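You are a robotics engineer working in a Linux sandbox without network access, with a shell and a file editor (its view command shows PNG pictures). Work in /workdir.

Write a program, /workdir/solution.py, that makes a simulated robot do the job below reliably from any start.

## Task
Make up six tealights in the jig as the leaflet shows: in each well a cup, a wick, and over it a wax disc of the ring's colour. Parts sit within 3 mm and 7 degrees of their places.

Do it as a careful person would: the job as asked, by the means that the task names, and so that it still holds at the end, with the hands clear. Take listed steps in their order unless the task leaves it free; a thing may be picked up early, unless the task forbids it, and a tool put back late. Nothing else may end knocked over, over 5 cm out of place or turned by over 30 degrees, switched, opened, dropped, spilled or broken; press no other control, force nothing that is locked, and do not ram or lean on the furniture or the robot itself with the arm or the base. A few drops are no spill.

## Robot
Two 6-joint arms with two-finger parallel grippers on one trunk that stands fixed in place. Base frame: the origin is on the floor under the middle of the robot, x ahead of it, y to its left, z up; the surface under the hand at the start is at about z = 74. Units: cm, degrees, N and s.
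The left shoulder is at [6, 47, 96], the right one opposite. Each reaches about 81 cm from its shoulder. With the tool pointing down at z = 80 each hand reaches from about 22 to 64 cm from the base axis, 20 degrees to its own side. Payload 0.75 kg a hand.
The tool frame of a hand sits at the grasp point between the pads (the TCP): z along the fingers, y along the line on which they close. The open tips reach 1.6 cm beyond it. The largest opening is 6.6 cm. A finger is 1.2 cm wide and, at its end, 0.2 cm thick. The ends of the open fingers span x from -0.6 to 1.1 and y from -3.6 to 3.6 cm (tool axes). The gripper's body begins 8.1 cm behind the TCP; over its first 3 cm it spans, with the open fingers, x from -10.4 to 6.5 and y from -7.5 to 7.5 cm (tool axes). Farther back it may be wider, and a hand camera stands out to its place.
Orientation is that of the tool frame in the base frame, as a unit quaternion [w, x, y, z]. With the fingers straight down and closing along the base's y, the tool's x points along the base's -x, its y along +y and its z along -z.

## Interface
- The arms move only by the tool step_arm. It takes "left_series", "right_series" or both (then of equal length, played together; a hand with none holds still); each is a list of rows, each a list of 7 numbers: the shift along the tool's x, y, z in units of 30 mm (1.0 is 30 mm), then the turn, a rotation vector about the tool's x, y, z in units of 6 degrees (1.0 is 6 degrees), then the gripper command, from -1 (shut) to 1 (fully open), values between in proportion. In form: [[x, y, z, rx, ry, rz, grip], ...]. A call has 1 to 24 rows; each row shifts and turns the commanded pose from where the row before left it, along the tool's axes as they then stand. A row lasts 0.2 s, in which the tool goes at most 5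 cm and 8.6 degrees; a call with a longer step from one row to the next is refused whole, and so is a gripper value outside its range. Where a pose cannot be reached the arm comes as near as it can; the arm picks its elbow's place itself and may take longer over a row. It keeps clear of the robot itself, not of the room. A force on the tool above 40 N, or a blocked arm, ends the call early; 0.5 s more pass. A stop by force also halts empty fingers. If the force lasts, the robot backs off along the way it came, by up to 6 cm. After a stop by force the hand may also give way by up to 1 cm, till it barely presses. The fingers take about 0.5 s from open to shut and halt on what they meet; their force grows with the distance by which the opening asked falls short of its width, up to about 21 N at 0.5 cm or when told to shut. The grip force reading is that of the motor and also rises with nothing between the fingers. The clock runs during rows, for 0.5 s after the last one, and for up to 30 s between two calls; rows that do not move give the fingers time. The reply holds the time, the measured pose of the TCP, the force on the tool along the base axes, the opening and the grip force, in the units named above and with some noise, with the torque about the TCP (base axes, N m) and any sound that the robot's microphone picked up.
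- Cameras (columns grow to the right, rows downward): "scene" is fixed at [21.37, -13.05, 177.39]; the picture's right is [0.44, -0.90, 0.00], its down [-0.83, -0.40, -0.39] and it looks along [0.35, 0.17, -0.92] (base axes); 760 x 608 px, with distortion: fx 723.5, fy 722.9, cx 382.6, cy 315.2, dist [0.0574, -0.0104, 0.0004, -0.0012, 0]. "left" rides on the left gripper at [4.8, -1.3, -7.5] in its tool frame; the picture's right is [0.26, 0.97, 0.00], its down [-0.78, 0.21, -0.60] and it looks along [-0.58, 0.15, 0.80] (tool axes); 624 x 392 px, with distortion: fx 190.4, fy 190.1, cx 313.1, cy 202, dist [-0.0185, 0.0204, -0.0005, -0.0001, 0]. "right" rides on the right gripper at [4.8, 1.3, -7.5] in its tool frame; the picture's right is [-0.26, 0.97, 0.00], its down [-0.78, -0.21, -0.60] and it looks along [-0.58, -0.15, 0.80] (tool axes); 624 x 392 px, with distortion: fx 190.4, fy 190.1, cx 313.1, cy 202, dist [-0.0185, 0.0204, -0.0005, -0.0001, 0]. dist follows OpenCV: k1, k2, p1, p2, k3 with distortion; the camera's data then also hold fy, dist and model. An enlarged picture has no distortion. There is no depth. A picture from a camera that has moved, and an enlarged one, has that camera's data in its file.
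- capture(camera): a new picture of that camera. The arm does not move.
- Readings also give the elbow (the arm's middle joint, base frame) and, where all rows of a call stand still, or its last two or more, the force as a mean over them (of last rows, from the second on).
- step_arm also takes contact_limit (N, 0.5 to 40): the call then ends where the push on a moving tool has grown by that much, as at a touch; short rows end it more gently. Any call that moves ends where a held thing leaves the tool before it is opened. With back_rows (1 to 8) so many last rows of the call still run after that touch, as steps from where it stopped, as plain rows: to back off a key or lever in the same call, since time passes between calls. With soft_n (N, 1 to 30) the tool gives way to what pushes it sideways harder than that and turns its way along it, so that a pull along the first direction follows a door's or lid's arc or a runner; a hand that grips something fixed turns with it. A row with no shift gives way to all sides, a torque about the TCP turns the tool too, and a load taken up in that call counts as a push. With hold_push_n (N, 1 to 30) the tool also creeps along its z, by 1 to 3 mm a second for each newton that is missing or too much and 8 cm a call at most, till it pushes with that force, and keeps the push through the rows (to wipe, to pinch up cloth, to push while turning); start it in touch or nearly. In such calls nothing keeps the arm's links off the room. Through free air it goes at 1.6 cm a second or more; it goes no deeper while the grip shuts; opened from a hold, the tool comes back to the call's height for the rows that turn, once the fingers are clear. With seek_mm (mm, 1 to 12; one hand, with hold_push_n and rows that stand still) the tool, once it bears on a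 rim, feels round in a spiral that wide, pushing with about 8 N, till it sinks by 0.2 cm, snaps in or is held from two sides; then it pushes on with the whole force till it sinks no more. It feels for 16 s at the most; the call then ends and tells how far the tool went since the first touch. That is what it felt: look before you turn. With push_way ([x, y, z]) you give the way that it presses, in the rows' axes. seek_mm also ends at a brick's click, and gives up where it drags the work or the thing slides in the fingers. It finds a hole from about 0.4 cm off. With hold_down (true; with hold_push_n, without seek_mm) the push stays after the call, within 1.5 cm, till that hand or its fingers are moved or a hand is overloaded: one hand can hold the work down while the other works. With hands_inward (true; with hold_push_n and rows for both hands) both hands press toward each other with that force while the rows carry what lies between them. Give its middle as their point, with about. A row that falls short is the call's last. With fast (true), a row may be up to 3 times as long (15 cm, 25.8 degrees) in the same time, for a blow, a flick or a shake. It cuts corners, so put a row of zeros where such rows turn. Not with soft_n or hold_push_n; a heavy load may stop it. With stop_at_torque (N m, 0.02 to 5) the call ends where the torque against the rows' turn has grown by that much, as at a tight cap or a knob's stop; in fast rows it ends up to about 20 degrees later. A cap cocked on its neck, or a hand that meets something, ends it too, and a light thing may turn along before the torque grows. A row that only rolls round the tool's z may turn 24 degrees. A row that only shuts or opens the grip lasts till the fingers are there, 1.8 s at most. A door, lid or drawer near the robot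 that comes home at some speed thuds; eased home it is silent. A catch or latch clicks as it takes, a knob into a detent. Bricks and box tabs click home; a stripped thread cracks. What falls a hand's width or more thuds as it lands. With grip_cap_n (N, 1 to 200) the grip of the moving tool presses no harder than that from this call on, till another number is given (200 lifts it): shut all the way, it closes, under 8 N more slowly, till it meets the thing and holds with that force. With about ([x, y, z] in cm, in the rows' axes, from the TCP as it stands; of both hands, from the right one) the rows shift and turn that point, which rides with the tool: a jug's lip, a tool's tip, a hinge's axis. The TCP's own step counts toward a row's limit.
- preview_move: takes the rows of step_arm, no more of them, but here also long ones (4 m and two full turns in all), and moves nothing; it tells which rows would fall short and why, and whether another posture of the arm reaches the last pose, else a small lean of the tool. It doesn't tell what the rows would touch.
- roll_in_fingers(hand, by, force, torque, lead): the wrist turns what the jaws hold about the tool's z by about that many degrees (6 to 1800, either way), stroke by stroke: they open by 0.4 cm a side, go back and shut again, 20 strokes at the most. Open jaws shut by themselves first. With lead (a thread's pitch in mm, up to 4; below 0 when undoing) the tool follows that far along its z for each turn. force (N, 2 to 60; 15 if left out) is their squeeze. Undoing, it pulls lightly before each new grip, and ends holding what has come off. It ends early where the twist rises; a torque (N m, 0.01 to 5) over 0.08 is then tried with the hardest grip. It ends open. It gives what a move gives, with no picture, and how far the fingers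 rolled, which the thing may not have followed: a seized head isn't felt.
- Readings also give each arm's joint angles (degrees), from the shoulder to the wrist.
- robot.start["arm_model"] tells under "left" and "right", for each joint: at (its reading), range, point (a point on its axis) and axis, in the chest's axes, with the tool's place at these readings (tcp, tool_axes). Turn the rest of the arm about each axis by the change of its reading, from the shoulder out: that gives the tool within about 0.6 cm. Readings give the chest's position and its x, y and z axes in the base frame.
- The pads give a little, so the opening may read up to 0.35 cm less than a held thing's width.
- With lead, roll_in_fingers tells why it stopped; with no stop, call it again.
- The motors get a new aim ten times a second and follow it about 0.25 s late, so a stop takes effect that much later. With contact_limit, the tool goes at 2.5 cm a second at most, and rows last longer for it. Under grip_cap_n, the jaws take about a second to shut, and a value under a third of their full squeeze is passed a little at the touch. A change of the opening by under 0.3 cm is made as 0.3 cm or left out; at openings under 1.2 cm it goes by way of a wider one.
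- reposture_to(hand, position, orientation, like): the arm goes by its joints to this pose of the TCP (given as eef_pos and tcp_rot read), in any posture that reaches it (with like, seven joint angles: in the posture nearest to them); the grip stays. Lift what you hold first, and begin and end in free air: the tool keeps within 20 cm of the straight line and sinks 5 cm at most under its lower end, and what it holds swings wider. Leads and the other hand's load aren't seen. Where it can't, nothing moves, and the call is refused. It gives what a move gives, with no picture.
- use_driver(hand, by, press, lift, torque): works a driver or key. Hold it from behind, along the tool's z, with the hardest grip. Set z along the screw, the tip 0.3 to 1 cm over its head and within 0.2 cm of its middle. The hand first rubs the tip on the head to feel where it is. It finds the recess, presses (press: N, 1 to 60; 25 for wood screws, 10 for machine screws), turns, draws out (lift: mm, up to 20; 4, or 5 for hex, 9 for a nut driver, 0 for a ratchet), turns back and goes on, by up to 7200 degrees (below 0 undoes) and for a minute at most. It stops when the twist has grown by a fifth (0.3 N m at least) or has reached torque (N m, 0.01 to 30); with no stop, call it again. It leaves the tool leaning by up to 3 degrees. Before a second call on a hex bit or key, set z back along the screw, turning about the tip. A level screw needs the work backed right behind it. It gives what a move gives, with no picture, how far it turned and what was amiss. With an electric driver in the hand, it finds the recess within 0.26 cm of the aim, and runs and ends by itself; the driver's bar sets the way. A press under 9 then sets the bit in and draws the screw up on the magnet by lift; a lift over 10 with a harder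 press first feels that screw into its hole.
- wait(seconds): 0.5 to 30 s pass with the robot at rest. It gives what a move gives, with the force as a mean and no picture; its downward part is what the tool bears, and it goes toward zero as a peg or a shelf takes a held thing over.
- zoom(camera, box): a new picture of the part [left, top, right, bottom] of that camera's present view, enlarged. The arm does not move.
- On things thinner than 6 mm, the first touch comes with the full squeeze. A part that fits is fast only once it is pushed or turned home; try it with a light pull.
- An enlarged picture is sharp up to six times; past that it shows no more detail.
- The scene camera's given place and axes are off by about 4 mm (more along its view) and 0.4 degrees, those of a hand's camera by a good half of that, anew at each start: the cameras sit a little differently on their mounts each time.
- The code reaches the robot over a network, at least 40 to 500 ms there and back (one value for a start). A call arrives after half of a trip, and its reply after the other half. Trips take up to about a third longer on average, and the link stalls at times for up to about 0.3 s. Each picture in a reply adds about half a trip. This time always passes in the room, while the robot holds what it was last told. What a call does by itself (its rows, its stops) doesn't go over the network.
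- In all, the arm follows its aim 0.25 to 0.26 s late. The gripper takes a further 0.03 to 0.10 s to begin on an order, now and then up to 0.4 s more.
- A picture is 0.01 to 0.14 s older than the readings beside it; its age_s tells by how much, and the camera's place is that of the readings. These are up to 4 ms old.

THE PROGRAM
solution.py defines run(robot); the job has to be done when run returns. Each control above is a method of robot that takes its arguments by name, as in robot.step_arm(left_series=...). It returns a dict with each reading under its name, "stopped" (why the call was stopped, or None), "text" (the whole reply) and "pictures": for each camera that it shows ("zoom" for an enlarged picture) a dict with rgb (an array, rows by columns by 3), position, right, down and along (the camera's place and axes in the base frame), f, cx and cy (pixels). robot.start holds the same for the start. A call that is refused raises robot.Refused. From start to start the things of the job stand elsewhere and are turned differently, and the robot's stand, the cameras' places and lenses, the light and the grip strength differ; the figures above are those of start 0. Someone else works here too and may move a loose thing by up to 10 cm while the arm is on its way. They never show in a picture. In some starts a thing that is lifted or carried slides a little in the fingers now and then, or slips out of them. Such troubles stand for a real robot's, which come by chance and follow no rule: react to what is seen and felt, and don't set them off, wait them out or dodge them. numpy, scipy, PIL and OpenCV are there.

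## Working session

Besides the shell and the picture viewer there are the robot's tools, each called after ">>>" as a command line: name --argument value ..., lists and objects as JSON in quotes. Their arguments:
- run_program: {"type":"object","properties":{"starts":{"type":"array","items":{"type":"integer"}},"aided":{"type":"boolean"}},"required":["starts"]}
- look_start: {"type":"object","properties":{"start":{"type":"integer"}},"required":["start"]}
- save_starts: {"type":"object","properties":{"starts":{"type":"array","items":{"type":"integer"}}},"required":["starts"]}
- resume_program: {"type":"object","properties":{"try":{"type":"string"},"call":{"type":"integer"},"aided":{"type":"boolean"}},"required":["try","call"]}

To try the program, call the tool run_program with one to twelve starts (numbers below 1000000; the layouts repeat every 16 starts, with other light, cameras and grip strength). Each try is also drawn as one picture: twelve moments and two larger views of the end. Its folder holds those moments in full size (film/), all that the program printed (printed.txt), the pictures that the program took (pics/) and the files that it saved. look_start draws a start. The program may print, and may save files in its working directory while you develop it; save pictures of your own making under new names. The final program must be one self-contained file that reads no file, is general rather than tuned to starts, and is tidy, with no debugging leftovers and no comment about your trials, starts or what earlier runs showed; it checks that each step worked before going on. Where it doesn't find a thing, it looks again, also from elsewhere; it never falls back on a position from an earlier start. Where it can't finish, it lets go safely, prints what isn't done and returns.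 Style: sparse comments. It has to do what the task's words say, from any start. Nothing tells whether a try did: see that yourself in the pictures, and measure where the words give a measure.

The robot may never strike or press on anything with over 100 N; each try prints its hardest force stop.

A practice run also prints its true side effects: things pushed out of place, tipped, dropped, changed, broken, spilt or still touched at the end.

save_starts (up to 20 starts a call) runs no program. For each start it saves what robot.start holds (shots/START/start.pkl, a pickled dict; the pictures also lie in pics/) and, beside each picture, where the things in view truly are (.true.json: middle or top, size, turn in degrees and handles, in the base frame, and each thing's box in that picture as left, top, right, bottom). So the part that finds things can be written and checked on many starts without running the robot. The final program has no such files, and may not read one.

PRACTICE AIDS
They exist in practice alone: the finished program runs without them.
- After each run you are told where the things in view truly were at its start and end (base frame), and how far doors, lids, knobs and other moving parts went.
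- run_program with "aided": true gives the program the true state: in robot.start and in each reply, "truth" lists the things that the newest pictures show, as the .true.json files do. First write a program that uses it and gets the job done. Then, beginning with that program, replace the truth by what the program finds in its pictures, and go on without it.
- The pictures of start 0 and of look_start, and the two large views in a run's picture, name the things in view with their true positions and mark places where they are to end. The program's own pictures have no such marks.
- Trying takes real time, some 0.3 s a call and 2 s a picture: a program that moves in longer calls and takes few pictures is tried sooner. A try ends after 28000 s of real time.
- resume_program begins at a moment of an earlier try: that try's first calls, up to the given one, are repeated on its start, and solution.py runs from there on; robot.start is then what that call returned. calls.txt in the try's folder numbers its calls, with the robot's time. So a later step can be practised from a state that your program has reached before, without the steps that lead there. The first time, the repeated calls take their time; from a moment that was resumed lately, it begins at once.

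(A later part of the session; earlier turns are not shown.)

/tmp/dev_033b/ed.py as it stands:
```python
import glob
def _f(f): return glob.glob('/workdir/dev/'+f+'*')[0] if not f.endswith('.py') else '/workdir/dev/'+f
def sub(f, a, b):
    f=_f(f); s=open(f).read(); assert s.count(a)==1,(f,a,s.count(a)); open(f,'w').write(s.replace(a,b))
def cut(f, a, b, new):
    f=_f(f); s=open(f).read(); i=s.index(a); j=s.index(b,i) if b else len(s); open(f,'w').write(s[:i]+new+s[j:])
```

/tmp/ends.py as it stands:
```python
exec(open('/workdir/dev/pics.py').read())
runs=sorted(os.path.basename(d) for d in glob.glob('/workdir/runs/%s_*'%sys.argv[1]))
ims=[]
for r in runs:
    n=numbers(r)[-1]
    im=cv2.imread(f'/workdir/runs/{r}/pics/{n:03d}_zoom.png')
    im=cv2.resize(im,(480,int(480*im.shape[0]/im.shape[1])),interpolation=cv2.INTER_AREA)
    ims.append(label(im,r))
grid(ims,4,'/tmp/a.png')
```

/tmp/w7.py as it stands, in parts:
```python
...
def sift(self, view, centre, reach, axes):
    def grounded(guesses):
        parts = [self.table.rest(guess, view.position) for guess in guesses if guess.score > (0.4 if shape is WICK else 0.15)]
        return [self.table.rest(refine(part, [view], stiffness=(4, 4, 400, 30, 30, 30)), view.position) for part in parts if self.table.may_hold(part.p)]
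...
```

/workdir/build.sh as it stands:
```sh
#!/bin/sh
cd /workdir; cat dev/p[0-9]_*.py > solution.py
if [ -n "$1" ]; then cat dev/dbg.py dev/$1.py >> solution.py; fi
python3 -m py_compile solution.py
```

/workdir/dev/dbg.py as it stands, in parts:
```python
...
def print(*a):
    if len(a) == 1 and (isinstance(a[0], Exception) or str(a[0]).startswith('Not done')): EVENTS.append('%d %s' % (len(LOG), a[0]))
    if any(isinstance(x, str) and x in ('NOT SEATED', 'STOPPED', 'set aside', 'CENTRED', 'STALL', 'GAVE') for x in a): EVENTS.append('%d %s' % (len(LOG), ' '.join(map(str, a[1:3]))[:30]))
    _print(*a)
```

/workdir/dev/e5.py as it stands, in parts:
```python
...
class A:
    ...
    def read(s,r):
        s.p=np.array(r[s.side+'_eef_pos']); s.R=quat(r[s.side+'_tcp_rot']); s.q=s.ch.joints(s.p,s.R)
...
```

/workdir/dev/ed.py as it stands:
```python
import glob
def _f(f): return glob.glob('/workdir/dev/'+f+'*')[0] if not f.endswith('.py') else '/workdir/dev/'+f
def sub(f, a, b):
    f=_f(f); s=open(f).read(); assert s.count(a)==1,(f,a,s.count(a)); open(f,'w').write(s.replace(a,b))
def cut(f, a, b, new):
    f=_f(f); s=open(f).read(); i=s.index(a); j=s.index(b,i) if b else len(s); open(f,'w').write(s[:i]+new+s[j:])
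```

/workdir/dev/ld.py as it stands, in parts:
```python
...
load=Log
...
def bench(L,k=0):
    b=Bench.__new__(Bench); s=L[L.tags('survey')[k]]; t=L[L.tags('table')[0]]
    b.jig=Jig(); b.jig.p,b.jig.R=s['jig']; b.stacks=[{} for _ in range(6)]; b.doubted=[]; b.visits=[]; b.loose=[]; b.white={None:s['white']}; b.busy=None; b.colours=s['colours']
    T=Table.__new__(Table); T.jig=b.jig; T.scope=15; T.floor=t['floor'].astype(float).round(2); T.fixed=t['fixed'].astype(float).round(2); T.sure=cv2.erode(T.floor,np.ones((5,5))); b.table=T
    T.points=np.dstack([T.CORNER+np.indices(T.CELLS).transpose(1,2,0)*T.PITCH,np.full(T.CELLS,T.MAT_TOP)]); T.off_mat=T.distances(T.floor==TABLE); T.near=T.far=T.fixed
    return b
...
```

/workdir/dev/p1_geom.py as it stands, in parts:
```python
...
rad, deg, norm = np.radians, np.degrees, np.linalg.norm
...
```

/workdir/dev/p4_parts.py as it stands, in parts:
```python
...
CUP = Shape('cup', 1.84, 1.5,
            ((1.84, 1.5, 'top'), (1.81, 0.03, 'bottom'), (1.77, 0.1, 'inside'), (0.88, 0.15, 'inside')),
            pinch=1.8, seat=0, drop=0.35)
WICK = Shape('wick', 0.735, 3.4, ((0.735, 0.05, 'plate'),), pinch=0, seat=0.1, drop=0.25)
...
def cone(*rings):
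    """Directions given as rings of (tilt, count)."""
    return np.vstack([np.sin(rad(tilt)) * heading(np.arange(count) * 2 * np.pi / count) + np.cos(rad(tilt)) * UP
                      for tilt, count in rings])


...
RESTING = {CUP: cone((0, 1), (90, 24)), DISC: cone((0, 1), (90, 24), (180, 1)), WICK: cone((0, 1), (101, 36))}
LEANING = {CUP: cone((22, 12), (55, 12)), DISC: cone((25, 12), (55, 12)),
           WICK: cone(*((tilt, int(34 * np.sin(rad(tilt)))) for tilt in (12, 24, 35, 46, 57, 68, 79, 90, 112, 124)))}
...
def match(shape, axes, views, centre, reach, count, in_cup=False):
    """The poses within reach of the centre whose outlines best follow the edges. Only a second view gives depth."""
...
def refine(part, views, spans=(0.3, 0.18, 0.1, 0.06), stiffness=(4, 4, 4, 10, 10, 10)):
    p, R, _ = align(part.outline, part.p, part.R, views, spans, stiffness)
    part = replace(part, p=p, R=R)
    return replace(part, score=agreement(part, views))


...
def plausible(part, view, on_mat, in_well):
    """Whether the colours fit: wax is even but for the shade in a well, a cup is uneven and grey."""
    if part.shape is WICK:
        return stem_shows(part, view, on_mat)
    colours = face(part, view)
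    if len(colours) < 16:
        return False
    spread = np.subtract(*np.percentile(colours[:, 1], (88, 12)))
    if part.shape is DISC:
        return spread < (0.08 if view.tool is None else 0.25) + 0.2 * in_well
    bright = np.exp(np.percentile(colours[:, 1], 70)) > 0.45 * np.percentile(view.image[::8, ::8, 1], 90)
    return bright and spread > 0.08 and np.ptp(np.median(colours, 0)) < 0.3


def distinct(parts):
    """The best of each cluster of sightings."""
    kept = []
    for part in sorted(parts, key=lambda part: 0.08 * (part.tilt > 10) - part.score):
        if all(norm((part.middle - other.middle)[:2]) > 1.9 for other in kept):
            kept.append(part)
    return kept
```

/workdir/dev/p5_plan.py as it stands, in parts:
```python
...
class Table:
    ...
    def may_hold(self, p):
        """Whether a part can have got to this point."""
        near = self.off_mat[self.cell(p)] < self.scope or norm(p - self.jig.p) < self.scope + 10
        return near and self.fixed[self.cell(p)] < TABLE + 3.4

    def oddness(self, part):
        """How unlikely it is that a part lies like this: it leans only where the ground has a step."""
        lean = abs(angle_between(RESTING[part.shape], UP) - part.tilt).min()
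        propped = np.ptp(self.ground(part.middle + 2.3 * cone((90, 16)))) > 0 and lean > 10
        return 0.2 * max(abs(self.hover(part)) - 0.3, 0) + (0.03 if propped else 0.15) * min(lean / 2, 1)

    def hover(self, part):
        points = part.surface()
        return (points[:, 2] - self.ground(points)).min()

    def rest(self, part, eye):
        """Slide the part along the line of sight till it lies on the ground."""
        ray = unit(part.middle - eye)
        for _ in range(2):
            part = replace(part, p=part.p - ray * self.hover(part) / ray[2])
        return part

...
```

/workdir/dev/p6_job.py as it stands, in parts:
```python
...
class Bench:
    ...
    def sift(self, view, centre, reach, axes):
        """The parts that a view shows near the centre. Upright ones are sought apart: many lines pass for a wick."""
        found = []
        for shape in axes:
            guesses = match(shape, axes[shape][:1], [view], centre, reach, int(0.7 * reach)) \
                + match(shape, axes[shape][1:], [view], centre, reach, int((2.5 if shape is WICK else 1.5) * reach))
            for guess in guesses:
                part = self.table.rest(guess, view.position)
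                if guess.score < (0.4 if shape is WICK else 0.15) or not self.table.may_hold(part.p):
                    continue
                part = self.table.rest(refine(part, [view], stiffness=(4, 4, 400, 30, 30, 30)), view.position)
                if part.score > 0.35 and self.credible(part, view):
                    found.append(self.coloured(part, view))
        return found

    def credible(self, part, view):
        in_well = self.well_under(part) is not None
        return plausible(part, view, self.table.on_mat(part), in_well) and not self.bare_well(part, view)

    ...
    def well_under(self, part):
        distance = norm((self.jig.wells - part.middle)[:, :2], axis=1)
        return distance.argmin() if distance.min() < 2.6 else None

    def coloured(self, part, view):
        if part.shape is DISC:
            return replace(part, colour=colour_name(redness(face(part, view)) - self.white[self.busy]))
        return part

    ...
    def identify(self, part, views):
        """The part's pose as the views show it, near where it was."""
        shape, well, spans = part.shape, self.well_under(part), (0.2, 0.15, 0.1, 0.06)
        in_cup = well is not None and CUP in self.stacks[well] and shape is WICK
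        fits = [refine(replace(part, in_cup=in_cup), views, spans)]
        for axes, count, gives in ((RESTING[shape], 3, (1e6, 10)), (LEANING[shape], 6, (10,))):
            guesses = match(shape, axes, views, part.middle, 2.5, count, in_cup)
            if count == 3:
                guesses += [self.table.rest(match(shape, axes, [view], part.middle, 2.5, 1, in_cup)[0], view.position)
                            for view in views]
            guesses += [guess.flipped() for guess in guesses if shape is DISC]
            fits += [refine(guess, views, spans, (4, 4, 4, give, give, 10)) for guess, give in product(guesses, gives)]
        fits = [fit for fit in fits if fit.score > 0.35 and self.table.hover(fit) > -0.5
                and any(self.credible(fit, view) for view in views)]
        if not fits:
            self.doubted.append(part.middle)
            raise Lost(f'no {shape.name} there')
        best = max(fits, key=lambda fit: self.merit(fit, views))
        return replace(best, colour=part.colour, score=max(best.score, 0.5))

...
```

```bash
cd /workdir && cat > /tmp/x.py <<'E'
exec(open('/workdir/dev/ed.py').read())
cut('p6_job','''        found = []
        for shape in axes:''','    def credible(','''        def grounded(guesses, least):
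            parts = [self.table.rest(guess, view.position) for guess in guesses if guess.score > least]
            return [self.table.rest(refine(part, [view], stiffness=(4, 4, 400, 30, 30, 30)), view.position)
                    for part in parts if self.table.may_hold(part.p)]

        found, few = [], int(0.7 * reach)
        for shape in axes:
            guesses = match(shape, axes[shape][:1], [view], centre, reach, few) \\
                + match(shape, axes[shape][1:], [view], centre, reach, int((2.5 if shape is WICK else 1.5) * reach))
            fits = grounded(guesses, 0.4 if shape is WICK else 0.15)
            for fit in distinct(fits)[:few]:
                if shape is CUP and 0.2 < fit.score < 0.6:  # its rim looks alike whichever way it leans
                    fits += grounded(match(CUP, cone((20, 12)), [view], fit.middle, 1.2, 5), 0.15)
            found += [self.coloured(fit, view) for fit in fits if fit.score > 0.35 and self.credible(fit, view)]
        return found

''')
sub('p6_job','''        fits = [fit for fit in fits if fit.score > 0.35 and self.table.hover(fit) > -0.5
                and any(self.credible(fit, view) for view in views)]''','''        fits = [fit for fit in fits if fit.score > 0.35 and self.table.hover(fit) > -0.5
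                and any(self.credible(fit, view) for view in views)
                and all(norm(fit.middle - other.middle) > 1 for other in self.loose if other.score > 0.7)]''')
sub('p4_parts',"(0.08 if view.tool is None else 0.25) + 0.2 * in_well","(0.08 if view.tool is None else 0.25) + 0.2 * in_well + 0.04 * (part.score > 0.8)")
sub('p4_parts',"bright and spread > 0.08","bright and spread > 0.05")
E
python3 /tmp/x.py; export OMP_NUM_THREADS=1 OPENBLAS_NUM_THREADS=1
cat > /tmp/w10.py <<'E'
exec(open('/workdir/dev/ld.py').read())
cv2.setNumThreads(1)
L=load('065_start92'); b=bench(L,2); c=L[273]['part']
axes={CUP:np.vstack([RESTING[CUP],LEANING[CUP]])}
for i in range(195,250):
    if L.L[i][0]!='look': continue
    v=L[i]['v']; p,R=v.tool; cen=p+R[:,2]*(75.5-p[2])/R[2,2]; t=time.time()
    if i==195: cen=c.middle
    f=distinct(b.sift(v,cen,7.5,axes))
    f=[(x,round(x.score-b.table.oddness(x),2)) for x in f if b.well_under(x) is None and x.score>.42]
    if f: print(i,cen,'%.1f'%(time.time()-t),f)
E
(python3 /tmp/w7.py old > /tmp/new2.txt 2>&1 & python3 /tmp/w10.py; wait); cut -c1-150 /tmp/new2.txt
```

```text
195 [68.9  32.05 75.16] 0.4 [(<cup [68.61 32.1  74.62] t20@-7 s0.52>, 0.49), (<cup [66.33 25.05 75.51] t55@-8 s0.45>, 0.42)]
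196 [ 53.63 -20.15  75.5 ] 0.4 [(<cup [ 51.69 -16.78  75.55] t21@-104 s0.54>, 0.39)]
198 [ 44.12 -19.73  75.5 ] 0.4 [(<cup [ 51.61 -16.79  75.64] t24@-131 s0.52>, 0.37)]
200 [ 63.91 -20.35  75.5 ] 0.5 [(<cup [ 67.96 -13.95  75.43] t17@-150 s0.48>, 0.45), (<cup [ 66.89 -21.93  75.37] t48@-6 s0.46>, 0.43)]
201 [ 63.96 -10.1   75.5 ] 0.5 [(<cup [ 67.95 -13.94  75.4 ] t16@-174 s0.45>, 0.42)]
202 [ 54.08 -29.98  75.5 ] 0.5 [(<cup [ 53.84 -31.82  76.73] t85@-93 s0.47>, 0.32)]
204 [ 44.11 -30.08  75.5 ] 0.5 [(<cup [ 52.09 -31.69  76.74] t88@-100 s0.43>, 0.28)]
212 [ 34.07 -29.97  75.5 ] 0.3 [(<cup [ 41.38 -30.82  76.74] t86@-92 s0.44>, 0.29)]
227 [23.96  0.26 75.5 ] 0.5 [(<cup [24.96 -5.85 78.04] t87@-166 s0.42>, 0.27)]
228 [ 73.9  -40.05  75.5 ] 0.4 [(<cup [ 69.81 -45.77  75.55] t58@0 s0.49>, 0.34)]
230 [44.21 20.18 75.5 ] 0.4 [(<cup [41.47 20.44 76.74] t93@172 s0.46>, 0.31)]
231 [24.05  9.75 75.5 ] 0.4 [(<cup [25.16 10.03 75.98] t96@-180 s0.43>, 0.28), (<cup [25.16 12.17 75.99] t96@-180 s0.43>, 0.28)]
232 [64.08 20.16 75.5 ] 0.5 [(<cup [65.42 18.3  75.38] t49@-8 s0.47>, 0.44)]
233 [34.02 20.18 75.5 ] 0.3 [(<cup [41.1  19.93 76.74] t86@-98 s0.43>, 0.28)]
237 [64.03 29.96 75.5 ] 0.4 [(<cup [68.56 32.06 74.62] t20@-4 s0.51>, 0.48)]
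239 [73.85 29.86 75.5 ] 0.3 [(<cup [70.93 22.52 75.52] t56@-1 s0.46>, 0.31)]
240 [54.23 40.07 75.5 ] 0.5 [(<cup [51.36 40.68 75.86] t91@-93 s0.46>, np.float64(0.39)), (<cup [47.13 41.21 75.87] t91@-91 s0.46>, np.float64(0.37))]
241 [43.95 40.09 75.5 ] 0.5 [(<cup [46.   41.4  75.88] t92@-92 s0.44>, np.float64(0.32)), (<cup [43.58 38.11 76.74] t91@169 s0.43>, np.float64(0.36))]
242 [63.93 40.16 75.5 ] 0.4 [(<cup [62.52 39.43 75.84] t87@-98 s0.48>, 0.33), (<cup [65.23 38.94 75.84] t89@-102 s0.45>, np.float64(0.38))]
243 [33.99 40.02 75.5 ] 0.2 [(<cup [39.3  34.62 75.59] t60@-8 s0.48>, 0.33)]
058 64 13s C *70t26 69 *67 *66t23 *62t21 *61 | D 93 *93 *92 *92 *84t24 *84 63t26 61t26 61t26
058 65 12s C 71 *71 *70 *68 *66t15 *61t15 | D 93 *93 *92 *90t25 *83t8 *74t9 59t26 58t25 58t24
058 66 12s C *72 *70 *70 69 *67 *67 | D 93 *93 *92 *90t8 *89 *84t27 57t24 55t24 55t27
058 70 12s C *77t12 72 *69 *68t18 *67 *62t22 | D 93 *93 *92 *83t35 *80t27 *79t19 62t27 60t28 60t26
058 71 11s C *79 *76 *73 *73 67t20 *63t22 | D *93 93 *91 *91 *91 *84 60t22 58t25 57t29
058 72 12s C 70 *70 *69 *69 *66t14 *64 | D 93 *93 *93 *93 *91 *87t23
058 74 11s C *72 *72 *72t11 70t23 *68t23 *65 | D 93 *93 *93 *92 *92 *90
058 75 14s C *81 *77 76 *69 *69t27 *68 45t22 | D *92 92 *92 *90 *87 *85 57t32
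058 76 12s C 74 *73 *71t9 *71 *71 *60t19 | D 93 *93 *92 *91t9 *89 *87t12
058 78 11s C 75t21 *72t22 *69 *69t23 *67 *63t19 | D *93 *92 *91 *91 *90 84 58t27 58t27 58t22
058 79 12s C *73 *73 71 *69t20 *68 *64 | D 93 *92 *89t29 *89 *87 *84t35
065 100 13s C *73 71 *69 *69 *69 *62t20 | D 93 *93 *92 *92 *91 *90
065 101 13s C *71 *70 *69t22 *66t28 65 *59t14 36t20 | D 92 *92 *89 *88 *87t8 *84t24
065 102 12s C 73 *72 *72 *72t8 *63t18 *63t19 35t19 35 | D 93 *93 *93 *85t27 *84t35 *79t20 60t22 60t23 60t28
065 103 12s C *71 *71 70t20 *68 *66 *64t23 | D *93 93 *92 *92 *90 *84 56t21 55t25
065 104 12s C *77 *74 74 *74 *64 *63t16 36t22 | D *93 93 *93 *92 *92 *82 39
065 92 13s C *73 *71 *71 68 *66 *57t19 | D 93 *92 *92 *90 *89 *87t12 55t24
065 94 13s C *73 73t23 *70 *68t22 *68t23 *62t19 | D *93 *92t11 *91 *90 *88 87
065 95 12s C *73 *71t21 *71 71 *68 *68 | D 93 *93 *88 *86t31 *85 *85t35 60t24 59t21 58t22
065 96 11s C 68 *67 *66 *64t26 *64t23 *63t18 | D 93 *92 *91 *91 *84 *83t25
065 97 13s C *68 *68t9 67 *62 *57t16 *55t15 45t20 | D 93 *93 *92 *89t20 *87t25 *80t17 58t27 56t23 56t27
065 98 12s C *70 69 *69 *69 *68 *68 | D *93t8 92 *92 *89 *89 *83t24 57t23 55t25
065 99 11s C 75 *74 *73t21 *72 *69t8 *67 | D *93 93 *93 *93 *92 *86t28 59t22 59t22 58t24
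```

```bash
cd /workdir && awk 'length>120 {print FILENAME": "FNR}' dev/p?_*.py; ./build.sh e14; cp /tmp/ends.py dev/ends.py
```

```text
(no output)
```

>>> run_program --starts '[105,106,107,108,109,110,111,112,113,114,115,116]'

```text
start 105: the program ran to its end; ended at 1799 s after 1059 calls; force stops 0; side effects: none; picture: runs/066_start105/film.png
truly, at the start (base frame, cm): tealight jig middle [49.8, -3.2, 75.1], turned -98.0 degrees; tealight cup middle [54.1, 30.7, 75.6], turned -68.0 degrees; wick middle [60.0, 11.7, 75.7], turned 143.0 degrees; cream wax disc middle [47.0, -20.0, 75.5], turned -69.0 degrees; tealight cup middle [65.6, 12.4, 75.3], turned -27.0 degrees; wick middle [65.0, 27.6, 76.6], turned -150.0 degrees; red wax disc middle [66.8, -34.6, 75.5], turned 99.0 degrees; tealight cup middle [43.5, 12.3, 75.4], turned 86.0 degrees; wick middle [58.3, 38.1, 74.4], turned -171.0 degrees; green wax disc middle [57.2, -33.3, 75.5], turned 128.0 degrees; tealight cup middle [57.9, 19.1, 75.6], turned 74.0 degrees; wick middle [66.3, -26.8, 76.6], turned -180.0 degrees; red wax disc middle [47.3, -35.0, 75.5], turned -90.0 degrees; tealight cup middle [63.0, 35.3, 75.6], turned 156.0 degrees; wick middle [59.5, -40.6, 75.8], turned 2.0 degrees; green wax disc middle [57.4, -24.0, 75.5], turned 72.0 degrees
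truly, at the end (base frame, cm): tealight jig middle [49.1, -4.5, 75.1], turned -95.0 degrees; tealight cup middle [45.7, -4.3, 76.3], turned -96.0 degrees; wick middle [45.7, -4.3, 77.4], turned 116.0 degrees; cream wax disc middle [46.2, 2.3, 76.3], turned -28.0 degrees; tealight cup middle [51.8, -11.4, 76.3], turned -5.0 degrees; wick middle [46.2, 2.3, 77.4], turned 175.0 degrees; red wax disc middle [52.8, 1.7, 76.3], turned 148.0 degrees; tealight cup middle [46.3, 2.3, 76.3], turned 118.0 degrees; wick middle [52.8, 1.8, 77.4], turned 92.0 degrees; green wax disc middle [45.2, -10.7, 76.3], turned 174.0 degrees; tealight cup middle [52.3, -4.8, 76.3], turned 58.0 degrees; wick middle [51.7, -11.3, 77.4], turned -151.0 degrees; red wax disc middle [45.7, -4.3, 76.3], turned -30.0 degrees; tealight cup middle [52.9, 1.8, 76.3], turned 119.0 degrees; wick middle [45.1, -10.8, 77.4], turned -35.0 degrees; green wax disc middle [52.2, -4.8, 76.3], turned 110.0 degrees
 off [ 0.01 -0.01 -0.05]
 422  1740 stroke [28.37  3.57 76.22] [ 0.86 -0.51] 6.00 False from [34.66  0.08 76.22] 77.48
 423  1757 stroke [33.13 -1.03 76.2 ] [ 0.96 -0.28] 4.50 False from [39.76 -2.93 76.2 ] 73.95
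 424  1775 stroke [35.26 -7.77 76.2 ] [ 1.   -0.04] 6.00 False from [43.85 -4.39 76.2 ] 69.92
 425  1789 stroke [ 40.72 -10.08  76.24] [0.98 0.19] 1.50 False from [48.32 -4.85 76.24] 82.96
                                                                                                                                                                                                                                                                                                                                                                                                                                                                                                                                                                                                                                                                                                                                                                                                                                                                                                                                                                                                                                                                                                                                                                                                                                                                                                                                                                                                                                                                                                                                                                                                                                                                                                                                                                                                                                                                                                                                                                            
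white [ 0.01  0.01 -0.  ] t 1797 placed 18 events: 60 the cup is not in the fingers as it was; 62 no cup there; 176 SA; 185 the wick is not in the fingers as it was; 188 SA; 255 SA; 267 SA; 322 SA

start 106: the program ran to its end; ended at 1486 s after 888 calls; force stops 0; side effects: none; picture: runs/066_start106/film.png
truly, at the start (base frame, cm): tealight jig middle [57.7, -7.4, 75.1], turned -176.0 degrees; tealight cup middle [66.5, 16.2, 75.6], turned 20.0 degrees; wick middle [68.4, 32.2, 75.7], turned 2.0 degrees; cream wax disc middle [55.8, -37.0, 75.5], turned 174.0 degrees; tealight cup middle [61.0, 35.7, 75.4], turned -12.0 degrees; wick middle [59.5, 23.7, 76.6], turned -178.0 degrees; red wax disc middle [58.6, -26.7, 75.5], turned -101.0 degrees; tealight cup middle [43.1, 11.8, 75.3], turned -43.0 degrees; wick middle [66.4, 27.9, 76.6], turned 63.0 degrees; green wax disc middle [66.2, -23.7, 75.5], turned 159.0 degrees; tealight cup middle [53.0, 30.0, 75.6], turned -99.0 degrees; wick middle [65.8, -18.1, 76.6], turned 144.0 degrees; red wax disc middle [49.0, -37.5, 75.5], turned 154.0 degrees; tealight cup middle [54.6, 17.6, 75.6], turned 126.0 degrees; wick middle [65.6, -33.2, 76.6], turned 73.0 degrees; green wax disc middle [49.2, -19.3, 75.5], turned -136.0 degrees
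truly, at the end (base frame, cm): tealight jig middle [57.4, -8.5, 75.1], turned 176.0 degrees; tealight cup middle [63.7, -12.2, 76.3], turned 5.0 degrees; wick middle [64.0, -5.6, 77.4], turned -31.0 degrees; cream wax disc middle [64.0, -5.6, 76.3], turned -148.0 degrees; tealight cup middle [64.1, -5.6, 76.3], turned -74.0 degrees; wick middle [50.9, -4.9, 77.4], turned 110.0 degrees; red wax disc middle [57.5, -5.3, 76.3], turned -60.0 degrees; tealight cup middle [50.5, -11.3, 76.3], turned -78.0 degrees; wick middle [57.4, -5.2, 77.4], turned 16.0 degrees; green wax disc middle [50.9, -4.8, 76.3], turned 124.0 degrees; tealight cup middle [57.5, -5.2, 76.3], turned -143.0 degrees; wick middle [63.6, -12.2, 77.4], turned 160.0 degrees; red wax disc middle [63.6, -12.2, 76.3], turned -169.0 degrees; tealight cup middle [57.1, -11.7, 76.3], turned 105.0 degrees; wick middle [57.0, -11.8, 77.4], turned 121.0 degrees; green wax disc middle [57.0, -11.7, 76.3], turned -108.0 degrees
8.34 76.23] [0.33 0.94] 3.75 False from [33.79 -1.57 76.23] -1.19
 349  1405 stroke [25.3   8.44 76.22] [ 0.87 -0.5 ] 6.00 False from [34.13  0.93 76.22] -11.93
 350  1423 stroke [27.57  3.3  76.21] [ 0.84 -0.55] 6.00 False from [37.05 -0.73 76.21] -15.33
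 351  1441 stroke [32.51 -1.06 76.18] [ 0.97 -0.25] 6.00 False from [42.39 -3.63 76.18] -14.56
 352  1459 stroke [38.15 -2.43 76.19] [ 0.82 -0.57] 6.00 False from [47.91 -5.37 76.19] -16.74
 353  1476 stroke [42.81 -8.49 76.17] [ 0.87 -0.48] 4.50 False from [53.34 -7.73 76.17] -11.00
                                                                                                                                                                                                                                                                                                                                                                                                                                                                                                                                                                                                                                                                                                                                                                                                                                                                                                                                                                                                                                                                                                                                                                                                                                                                                                                                                                                                                                                                                                                                                                                                                                                                                                                                                                                                                                                                                                                                                                            
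white [ 0.04 -0.01  0.02] t 1484 placed 18 events: 328 SA

start 107: the program ran to its end; ended at 1698 s after 1008 calls; force stops 0; side effects: none; picture: runs/066_start107/film.png
truly, at the start (base frame, cm): tealight jig middle [46.9, 4.4, 75.1], turned -84.0 degrees; tealight cup middle [46.5, 21.7, 75.6], turned -3.0 degrees; wick middle [68.8, 26.7, 75.7], turned 149.0 degrees; cream wax disc middle [60.5, -27.3, 75.5], turned 70.0 degrees; tealight cup middle [67.4, 21.6, 75.5], turned 128.0 degrees; wick middle [53.5, 23.5, 76.6], turned -164.0 degrees; red wax disc middle [66.7, -18.4, 75.5], turned 105.0 degrees; tealight cup middle [59.3, 33.1, 75.6], turned 86.0 degrees; wick middle [69.3, 32.1, 74.4], turned 79.0 degrees; green wax disc middle [57.6, -21.7, 75.5], turned -88.0 degrees; tealight cup middle [57.8, 38.8, 75.6], turned 79.0 degrees; wick middle [65.0, -8.5, 74.4], turned 2.0 degrees; red wax disc middle [48.4, -28.5, 75.5], turned -6.0 degrees; tealight cup middle [66.6, 37.5, 75.6], turned -148.0 degrees; wick middle [45.2, -9.3, 74.4], turned -175.0 degrees; green wax disc middle [51.8, -12.4, 75.5], turned 168.0 degrees
truly, at the end (base frame, cm): tealight jig middle [47.2, 4.7, 75.1], turned -86.0 degrees; tealight cup middle [43.4, 11.0, 76.3], turned -40.0 degrees; wick middle [43.9, 4.4, 77.4], turned 105.0 degrees; cream wax disc middle [43.4, 10.9, 76.3], turned 113.0 degrees; tealight cup middle [50.9, -1.6, 76.3], turned 30.0 degrees; wick middle [43.3, 11.0, 77.4], turned 167.0 degrees; red wax disc middle [49.9, 11.5, 76.3], turned -154.0 degrees; tealight cup middle [43.9, 4.4, 76.3], turned 37.0 degrees; wick middle [49.9, 11.5, 77.4], turned 30.0 degrees; green wax disc middle [50.4, 4.9, 76.3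], turned -59.0 degrees; tealight cup middle [50.0, 11.5, 76.3], turned 30.0 degrees; wick middle [50.4, 4.9, 77.4], turned 58.0 degrees; red wax disc middle [43.9, 4.4, 76.3], turned 25.0 degrees; tealight cup middle [44.3, -2.1, 76.3], turned 139.0 degrees; wick middle [44.3, -2.1, 77.4], turned -155.0 degrees; green wax disc middle [44.3, -2.1, 76.3], turned -163.0 degrees
.0, -12.5, -2.0]
 393  1619 DIP 2 [ 0.5 -0.6  0. ] depth 0.35 [-4.7, -8.4, 2.5]
 394  1619 firm d [ 0.01  0.   -0.03] 2.1 deg s0.67 w 3.28
 397  1627 SEATED 1 <disc [36.06  8.18 75.67] t0@83 s0.68> off [ 0.03  0.09 -0.11]
 398  1653 stroke [26.58 -1.42 76.22] [0.92 0.39] 6.00 False from [33.29  1.2  76.22] -85.13
 399  1671 stroke [31.54  2.36 76.21] [0.99 0.15] 6.00 False from [38.36  3.41 76.21] -81.23
 400  1688 stroke [35.38 10.49 76.21] [0.96 0.27] 3.75 False from [44.21  4.46 76.21] -74.56
                                                                                                                                                                                                                                                                                                                                                                                                                                                                                                                                                                                                                                                                                                                                                                                                                                                                                                                                                                                                                                                                                                                                                                                                                                                                                                                                                                                                                                                                                                                                                                                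                                                                                                                                                                                                                                                                                                                                                                                            
white [-0.01  0.01  0.02] t 1696 placed 18 events: 159 SA; 181 SA; 193 SA; 244 SA; 256 SA; 378 SA

start 108: the program ran to its end; ended at 1740 s after 1050 calls; force stops 0; side effects: none; picture: runs/066_start108/film.png
truly, at the start (base frame, cm): tealight jig middle [48.7, 5.0, 75.1], turned 9.0 degrees; tealight cup middle [47.9, 35.6, 75.6], turned 82.0 degrees; wick middle [62.0, 20.8, 76.6], turned -32.0 degrees; cream wax disc middle [67.6, -13.9, 75.5], turned -17.0 degrees; tealight cup middle [46.9, 28.7, 75.6], turned 82.0 degrees; wick middle [53.6, 34.2, 76.6], turned 117.0 degrees; red wax disc middle [47.0, -11.2, 75.5], turned 177.0 degrees; tealight cup middle [40.9, 16.9, 75.2], turned 90.0 degrees; wick middle [54.9, 40.9, 74.4], turned 138.0 degrees; green wax disc middle [46.3, -32.0, 75.5], turned 77.0 degrees; tealight cup middle [68.8, 32.1, 75.3], turned 100.0 degrees; wick middle [65.8, -20.3, 76.6], turned 32.0 degrees; red wax disc middle [67.7, -32.1, 75.1], turned 125.0 degrees; tealight cup middle [45.7, 20.2, 75.6], turned 154.0 degrees; wick middle [62.1, -26.8, 76.6], turned 178.0 degrees; green wax disc middle [61.2, -15.4, 75.5], turned -64.0 degrees
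truly, at the end (base frame, cm): tealight jig middle [47.9, 4.9, 75.1], turned 12.0 degrees; tealight cup middle [40.7, 6.7, 76.3], turned 40.0 degrees; wick middle [53.5, 9.5, 77.4], turned -63.0 degrees; cream wax disc middle [53.5, 9.5, 76.3], turned 66.0 degrees; tealight cup middle [47.2, 8.1, 76.3], turned 48.0 degrees; wick middle [40.7, 6.6, 77.4], turned 92.0 degrees; red wax disc middle [48.4, 1.7, 76.3], turned -169.0 degrees; tealight cup middle [53.6, 9.5, 76.3], turned 117.0 degrees; wick middle [47.2, 8.1, 77.4], turned 94.0 degrees; green wax disc middle [54.9, 3.0, 76.3], turned 72.0 degrees; tealight cup middle [55.0, 3.0, 76.3], turned 101.0 degrees; wick middle [54.9, 3.0, 77.4], turned 70.0 degrees; red wax disc middle [40.7, 6.6, 76.3], turned -119.0 degrees; tealight cup middle [42.1, 0.3, 76.3], turned 121.0 degrees; wick middle [48.4, 1.6, 77.4], turned -139.0 degrees; green wax disc middle [47.1, 8.1, 76.3], turned -28.0 degrees
.37 [-7.2, -12.9, 2.7]
 425  1664 firm d [ 0.01 -0.   -0.01] 0.5 deg s0.71 w 3.37
 428  1672 SEATED 5 <disc [41.14  4.63 75.72] t0@97 s0.69> off [-0.01  0.02 -0.04]
 429  1696 stroke [25.46 -5.   76.21] [0.9  0.43] 6.00 False from [35.04  0.42 76.21] 7.45
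 430  1714 stroke [29.63 -2.51 76.21] [0.87 0.5 ] 6.00 False from [39.05  2.28 76.21] 11.83
 431  1730 stroke [33.18  6.65 76.2 ] [ 1.   -0.08] 5.25 False from [44.06  4.99 76.2 ] 13.42
                                                                                                                                                                                                                                                                                                                                                                                                                                                                                                                                                                                                                                                                                                                                                                                                                                                                                                                                                                                                                                                                                                                                                                                                                                                                                                                                                                                                                                                                                                                                                                                                                                                                                                                                                                                                                                                                                                                                                                            
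white [0.02 0.02 0.01] t 1738 placed 18 events: 137 no wick there; 211 SA; 335 SA; 384 SA; 400 STALL 3; 400 the wick has missed the hole in the disc; 403 SA

start 109: the program ran to its end; ended at 1849 s after 1004 calls; force stops 0; side effects: none; picture: runs/066_start109/film.png
truly, at the start (base frame, cm): tealight jig middle [51.4, 2.4, 75.1], turned 165.0 degrees; tealight cup middle [47.2, 34.9, 75.6], turned 88.0 degrees; wick middle [65.9, 34.3, 76.6], turned 142.0 degrees; cream wax disc middle [45.6, -21.7, 75.5], turned 169.0 degrees; tealight cup middle [47.0, 27.9, 75.6], turned 88.0 degrees; wick middle [55.0, 33.4, 76.6], turned 84.0 degrees; red wax disc middle [52.8, -12.3, 75.5], turned 18.0 degrees; tealight cup middle [48.2, 22.1, 75.6], turned -163.0 degrees; wick middle [65.2, 37.9, 76.6], turned -40.0 degrees; green wax disc middle [60.8, -22.6, 75.5], turned -109.0 degrees; tealight cup middle [56.6, 39.1, 75.5], turned 28.0 degrees; wick middle [67.0, -15.2, 76.6], turned 143.0 degrees; red wax disc middle [49.4, -33.6, 75.5], turned -79.0 degrees; tealight cup middle [66.7, 20.8, 75.6], turned 122.0 degrees; wick middle [55.1, -25.2, 76.6], turned -61.0 degrees; green wax disc middle [66.5, -27.1, 75.5], turned -53.0 degrees
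truly, at the end (base frame, cm): tealight jig middle [52.0, 2.3, 75.1], turned 164.0 degrees; tealight cup middle [46.5, 7.2, 76.3], turned 36.0 degrees; wick middle [59.2, 3.6, 77.4], turned 108.0 degrees; cream wax disc middle [44.8, 0.8, 76.3], turned 179.0 degrees; tealight cup middle [52.9, 5.4, 76.3], turned 54.0 degrees; wick middle [46.5, 7.1, 77.4], turned 51.0 degrees; red wax disc middle [52.9, 5.3, 76.3], turned 48.0 degrees; tealight cup middle [44.8, 0.8, 76.3], turned 168.0 degrees; wick middle [52.8, 5.4, 77.4], turned -80.0 degrees; green wax disc middle [51.0, -1.0, 76.3], turned -76.0 degrees; tealight cup middle [51.1, -1.0, 76.3], turned -61.0 degrees; wick middle [57.4, -2.8, 77.4], turned 165.0 degrees; red wax disc middle [57.4, -2.7, 76.3], turned -83.0 degrees; tealight cup middle [57.5, -2.7, 76.3], turned 106.0 degrees; wick middle [51.0, -1.0, 77.4], turned -34.0 degrees; green wax disc middle [46.5, 7.1, 76.3], turned -2.0 degrees
   -0.02 -0.06]
 379  1760 stroke [27.06 -4.06 76.2 ] [0.54 0.84] 6.00 False from [34.75  1.04 76.2 ] -14.89
 380  1776 stroke [29.29  8.27 76.11] [ 0.86 -0.51] 6.00 False from [38.76  4.24 76.11] -30.77
 381  1793 stroke [31.73  1.   76.24] [ 0.99 -0.14] 3.75 False from [43.32  1.42 76.24] -26.32
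 382  1811 stroke [34.79 -0.99 76.14] [ 1.   -0.02] 5.25 False from [46.24  0.87 76.14] -19.17
 385  1838 stroke [43.4  -5.13 76.2 ] [0.46 0.89] 2.25 False from [50.54  0.71 76.2 ] -9.14
                                                                                                                                                                                                                                                                                                                                                                                                                                                                                                                                                                                                                                                                                                                                                                                                                                                                                                                                                                                                                                                                                                                                                                                                                                                                                                                                                                                                                                                                                                                                                                                                                                                                                                                                                                                                                                                                                                                                                                            
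white [-0.02  0.03  0.02] t 1847 placed 18 events: 31 the hand camera does not find the jig; 357 SA; 372 STALL 3

start 110: the program ran to its end; ended at 1635 s after 943 calls; force stops 0; side effects: none; picture: runs/066_start110/film.png
truly, at the start (base frame, cm): tealight jig middle [49.7, 6.1, 75.1], turned -5.0 degrees; tealight cup middle [55.9, 27.2, 75.6], turned 99.0 degrees; wick middle [68.8, 33.4, 75.7], turned -75.0 degrees; cream wax disc middle [67.3, -17.6, 75.5], turned -7.0 degrees; tealight cup middle [49.0, 27.0, 75.6], turned -99.0 degrees; wick middle [61.5, 25.1, 76.6], turned -52.0 degrees; red wax disc middle [48.2, -14.1, 75.5], turned -91.0 degrees; tealight cup middle [49.4, 17.4, 75.4], turned 90.0 degrees; wick middle [65.0, 32.3, 76.6], turned 81.0 degrees; green wax disc middle [53.2, -30.6, 75.5], turned -79.0 degrees; tealight cup middle [57.7, 41.0, 75.3], turned 40.0 degrees; wick middle [53.1, -24.7, 76.6], turned 175.0 degrees; red wax disc middle [54.1, -10.5, 75.5], turned 74.0 degrees; tealight cup middle [61.2, 17.4, 75.5], turned 78.0 degrees; wick middle [61.7, -24.9, 76.6], turned -134.0 degrees; green wax disc middle [60.7, -31.6, 75.5], turned -66.0 degrees
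truly, at the end (base frame, cm): tealight jig middle [50.4, 5.8, 75.1], turned 5.0 degrees; tealight cup middle [50.6, 2.5, 76.3], turned 59.0 degrees; wick middle [56.6, 9.6, 77.4], turned -97.0 degrees; cream wax disc middle [56.6, 9.6, 76.3], turned 117.0 degrees; tealight cup middle [50.0, 9.0, 76.3], turned -130.0 degrees; wick middle [43.5, 8.5, 77.4], turned -121.0 degrees; red wax disc middle [50.5, 2.5, 76.3], turned -69.0 degrees; tealight cup middle [56.6, 9.6, 76.3], turned 135.0 degrees; wick middle [50.0, 9.0, 77.4], turned 33.0 degrees; green wax disc middle [57.1, 3.1, 76.3], turned -41.0 degrees; tealight cup middle [44.0, 2.0, 76.3], turned -62.0 degrees; wick middle [44.0, 2.1, 77.4], turned 178.0 degrees; red wax disc middle [43.4, 8.5, 76.3], turned 141.0 degrees; tealight cup middle [57.2, 3.1, 76.3], turned 91.0 degrees; wick middle [50.5, 2.6, 77.4], turned -96.0 degrees; green wax disc middle [50.0, 9.1, 76.3], turned -10.0 degrees
 [25.48  8.44 76.21] [ 0.25 -0.97] 3.75 False from [33.21  1.05 76.21] -3.49
 361  1551 stroke [26.35  4.96 76.21] [ 0.13 -0.99] 2.25 False from [33.32 -1.08 76.21] 7.55
 362  1570 stroke [ 25.09 -10.36  76.21] [0.84 0.54] 6.00 False from [33.58 -2.46 76.21] 14.52
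 363  1589 stroke [27.82 -6.06 76.21] [0.82 0.58] 6.00 False from [36.75 -0.41 76.21] 17.19
 364  1606 stroke [32.1  -1.9  76.21] [0.81 0.58] 6.00 False from [41.4   2.52 76.21] 17.71
 365  1624 stroke [35.47  8.04 76.19] [0.84 0.55] 5.25 False from [46.76  5.37 76.19] 15.11
                                                                                                                                                                                                                                                                                                                                                                                                                                                                                                                                                                                                                                                                                                                                                                                                                                                                                                                                                                                                                                                                                                                                                                                                                                                                                                                                                                                                                                                                                                                                                                                                                                                                                                                                                                                                                                                                                                                                                                            
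white [-0.02 -0.04  0.02] t 1633 placed 18 events: 340 SA

start 111: the program ran to its end; ended at 2028 s after 1037 calls; force stops 0; side effects: none; picture: runs/066_start111/film.png
truly, at the start (base frame, cm): tealight jig middle [48.3, 9.3, 75.1], turned 10.0 degrees; tealight cup middle [48.8, 39.9, 75.6], turned 113.0 degrees; wick middle [52.5, 47.3, 74.4], turned 3.0 degrees; cream wax disc middle [68.5, -21.0, 75.4], turned 99.0 degrees; tealight cup middle [67.3, 34.8, 75.6], turned -168.0 degrees; wick middle [59.0, 39.6, 76.6], turned 51.0 degrees; red wax disc middle [46.0, -6.7, 75.4], turned 39.0 degrees; tealight cup middle [67.4, 22.0, 75.3], turned -89.0 degrees; wick middle [49.8, 26.1, 76.6], turned -125.0 degrees; green wax disc middle [58.5, -7.9, 75.5], turned 11.0 degrees; tealight cup middle [54.5, 41.0, 75.6], turned 90.0 degrees; wick middle [66.6, -15.0, 76.6], turned 55.0 degrees; red wax disc middle [47.9, -25.2, 75.5], turned -91.0 degrees; tealight cup middle [67.3, 28.3, 75.6], turned -62.0 degrees; wick middle [52.1, -20.8, 76.6], turned 72.0 degrees; green wax disc middle [67.1, -9.5, 75.5], turned 109.0 degrees
truly, at the end (base frame, cm): tealight jig middle [47.2, 9.0, 75.1], turned 18.0 degrees; tealight cup middle [39.9, 10.0, 76.3], turned 42.0 degrees; wick middle [39.9, 10.1, 77.4], turned 101.0 degrees; cream wax disc middle [52.3, 14.1, 76.3], turned -162.0 degrees; tealight cup middle [41.9, 3.8, 76.3], turned 126.0 degrees; wick middle [52.4, 14.1, 77.4], turned 12.0 degrees; red wax disc middle [39.9, 10.1, 76.3], turned 93.0 degrees; tealight cup middle [54.5, 7.9, 76.3], turned -86.0 degrees; wick middle [46.1, 12.1, 77.4], turned -162.0 degrees; green wax disc middle [54.4, 7.9, 76.3],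 turned 38.0 degrees; tealight cup middle [52.4, 14.1, 76.3], turned 57.0 degrees; wick middle [54.4, 7.8, 77.4], turned 81.0 degrees; red wax disc middle [48.1, 5.8, 76.3], turned -51.0 degrees; tealight cup middle [48.2, 5.8, 76.3], turned -106.0 degrees; wick middle [41.8, 3.9, 77.4], turned 75.0 degrees; green wax disc middle [46.1, 12.1, 76.3], turned -113.0 degrees

 400  1952 stroke [27.95  7.13 76.2 ] [ 0.47 -0.88] 2.25 False from [33.19  1.06 76.2 ] 10.24
 401  1974 stroke [25.19 -8.56 76.19] [0.83 0.56] 6.00 False from [33.51 -0.48 76.19] 15.75
 402  1994 stroke [28.41 -3.94 76.19] [0.79 0.61] 6.00 False from [37.11  2.06 76.19] 19.48
 403  2015 stroke [32.81  0.86 76.18] [0.79 0.62] 6.00 False from [41.9   5.68 76.18] 20.23
                                                                                                                                                                                                                                                                                                                                                                                                                                                                                                                                                                                                                                                                                                                                                                                                                                                                                                                                                                                                                                                                                                                                                                                                                                                                                                                                                                                                                                                                                                                                                                                                                                                                                                                       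                                                                                                                                                                                                                                                     
white [ 0.04  0.04 -0.  ] t 2024 placed 18 events: 148 SA; 229 STOPPED stopped in row 10 (rig; 229 stopped in row 10 (right hand): the held thing left the tool; the commanded pose is now the measured one; 279 SA; 351 SA; 380 SA

start 112: the program ran to its end; ended at 1548 s after 869 calls; force stops 0; side effects: none; picture: runs/066_start112/film.png
truly, at the start (base frame, cm): tealight jig middle [51.5, 10.4, 75.1], turned 149.0 degrees; tealight cup middle [49.9, 42.9, 75.6], turned -16.0 degrees; wick middle [51.6, 28.5, 76.6], turned 142.0 degrees; cream wax disc middle [65.7, -9.0, 75.5], turned -43.0 degrees; tealight cup middle [68.1, 40.0, 75.4], turned 56.0 degrees; wick middle [59.3, 34.8, 76.6], turned -136.0 degrees; red wax disc middle [68.5, -26.6, 75.2], turned -125.0 degrees; tealight cup middle [47.3, 27.0, 75.6], turned 90.0 degrees; wick middle [62.1, 30.3, 76.6], turned 153.0 degrees; green wax disc middle [53.2, -26.4, 75.5], turned 153.0 degrees; tealight cup middle [56.3, 46.0, 75.3], turned -52.0 degrees; wick middle [59.0, -12.1, 76.6], turned 144.0 degrees; red wax disc middle [60.4, -27.0, 75.5], turned 160.0 degrees; tealight cup middle [67.9, 28.3, 75.5], turned 71.0 degrees; wick middle [56.5, -9.0, 76.6], turned -58.0 degrees; green wax disc middle [51.9, -7.9, 75.5], turned 34.0 degrees
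truly, at the end (base frame, cm): tealight jig middle [50.3, 9.4, 75.1], turned 151.0 degrees; tealight cup middle [46.1, 15.4, 76.3], turned -81.0 degrees; wick middle [46.0, 15.3, 77.4], turned 109.0 degrees; cream wax disc middle [57.5, 9.0, 76.3], turned -51.0 degrees; tealight cup middle [57.6, 9.1, 76.3], turned 39.0 degrees; wick middle [42.9, 9.6, 77.4], turned -159.0 degrees; red wax disc middle [51.8, 12.2, 76.3], turned -126.0 degrees; tealight cup middle [42.9, 9.7, 76.3], turned 16.0 degrees; wick middle [51.7, 12.2, 77.4], turned 112.0 degrees; green wax disc middle [48.6, 6.5, 76.3], turned -175.0 degrees; tealight cup middle [51.8, 12.2, 76.3], turned -133.0 degrees; wick middle [57.5, 9.0, 77.4], turned 169.0 degrees; red wax disc middle [54.4, 3.3, 76.3], turned 148.0 degrees; tealight cup middle [54.4, 3.3, 76.3], turned -29.0 degrees; wick middle [54.3, 3.3, 77.4], turned -63.0 degrees; green wax disc middle [46.0, 15.3, 76.3], turned 70.0 degrees
1440 SEATED 5 <disc [40.54  2.91 75.72] t0@-51 s0.67> off [-0.08  0.04 -0.03]
 340  1467 stroke [27.02 -2.82 76.2 ] [0.63 0.78] 6.00 False from [33.28  2.18 76.2 ] -20.76
 341  1486 stroke [30.48  2.05 76.18] [0.76 0.65] 6.00 False from [37.55  5.82 76.18] -31.37
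 342  1503 stroke [32.23 14.73 76.22] [ 0.7  -0.72] 6.00 False from [41.32  9.34 76.22] -45.80
 343  1522 stroke [41.22  0.15 76.13] [0.83 0.56] 5.25 False from [45.46  5.6  76.13] -37.84
 344  1537 stroke [37.61 10.15 76.19] [ 0.97 -0.25] 1.50 False from [49.18  9.36 76.19] -32.34
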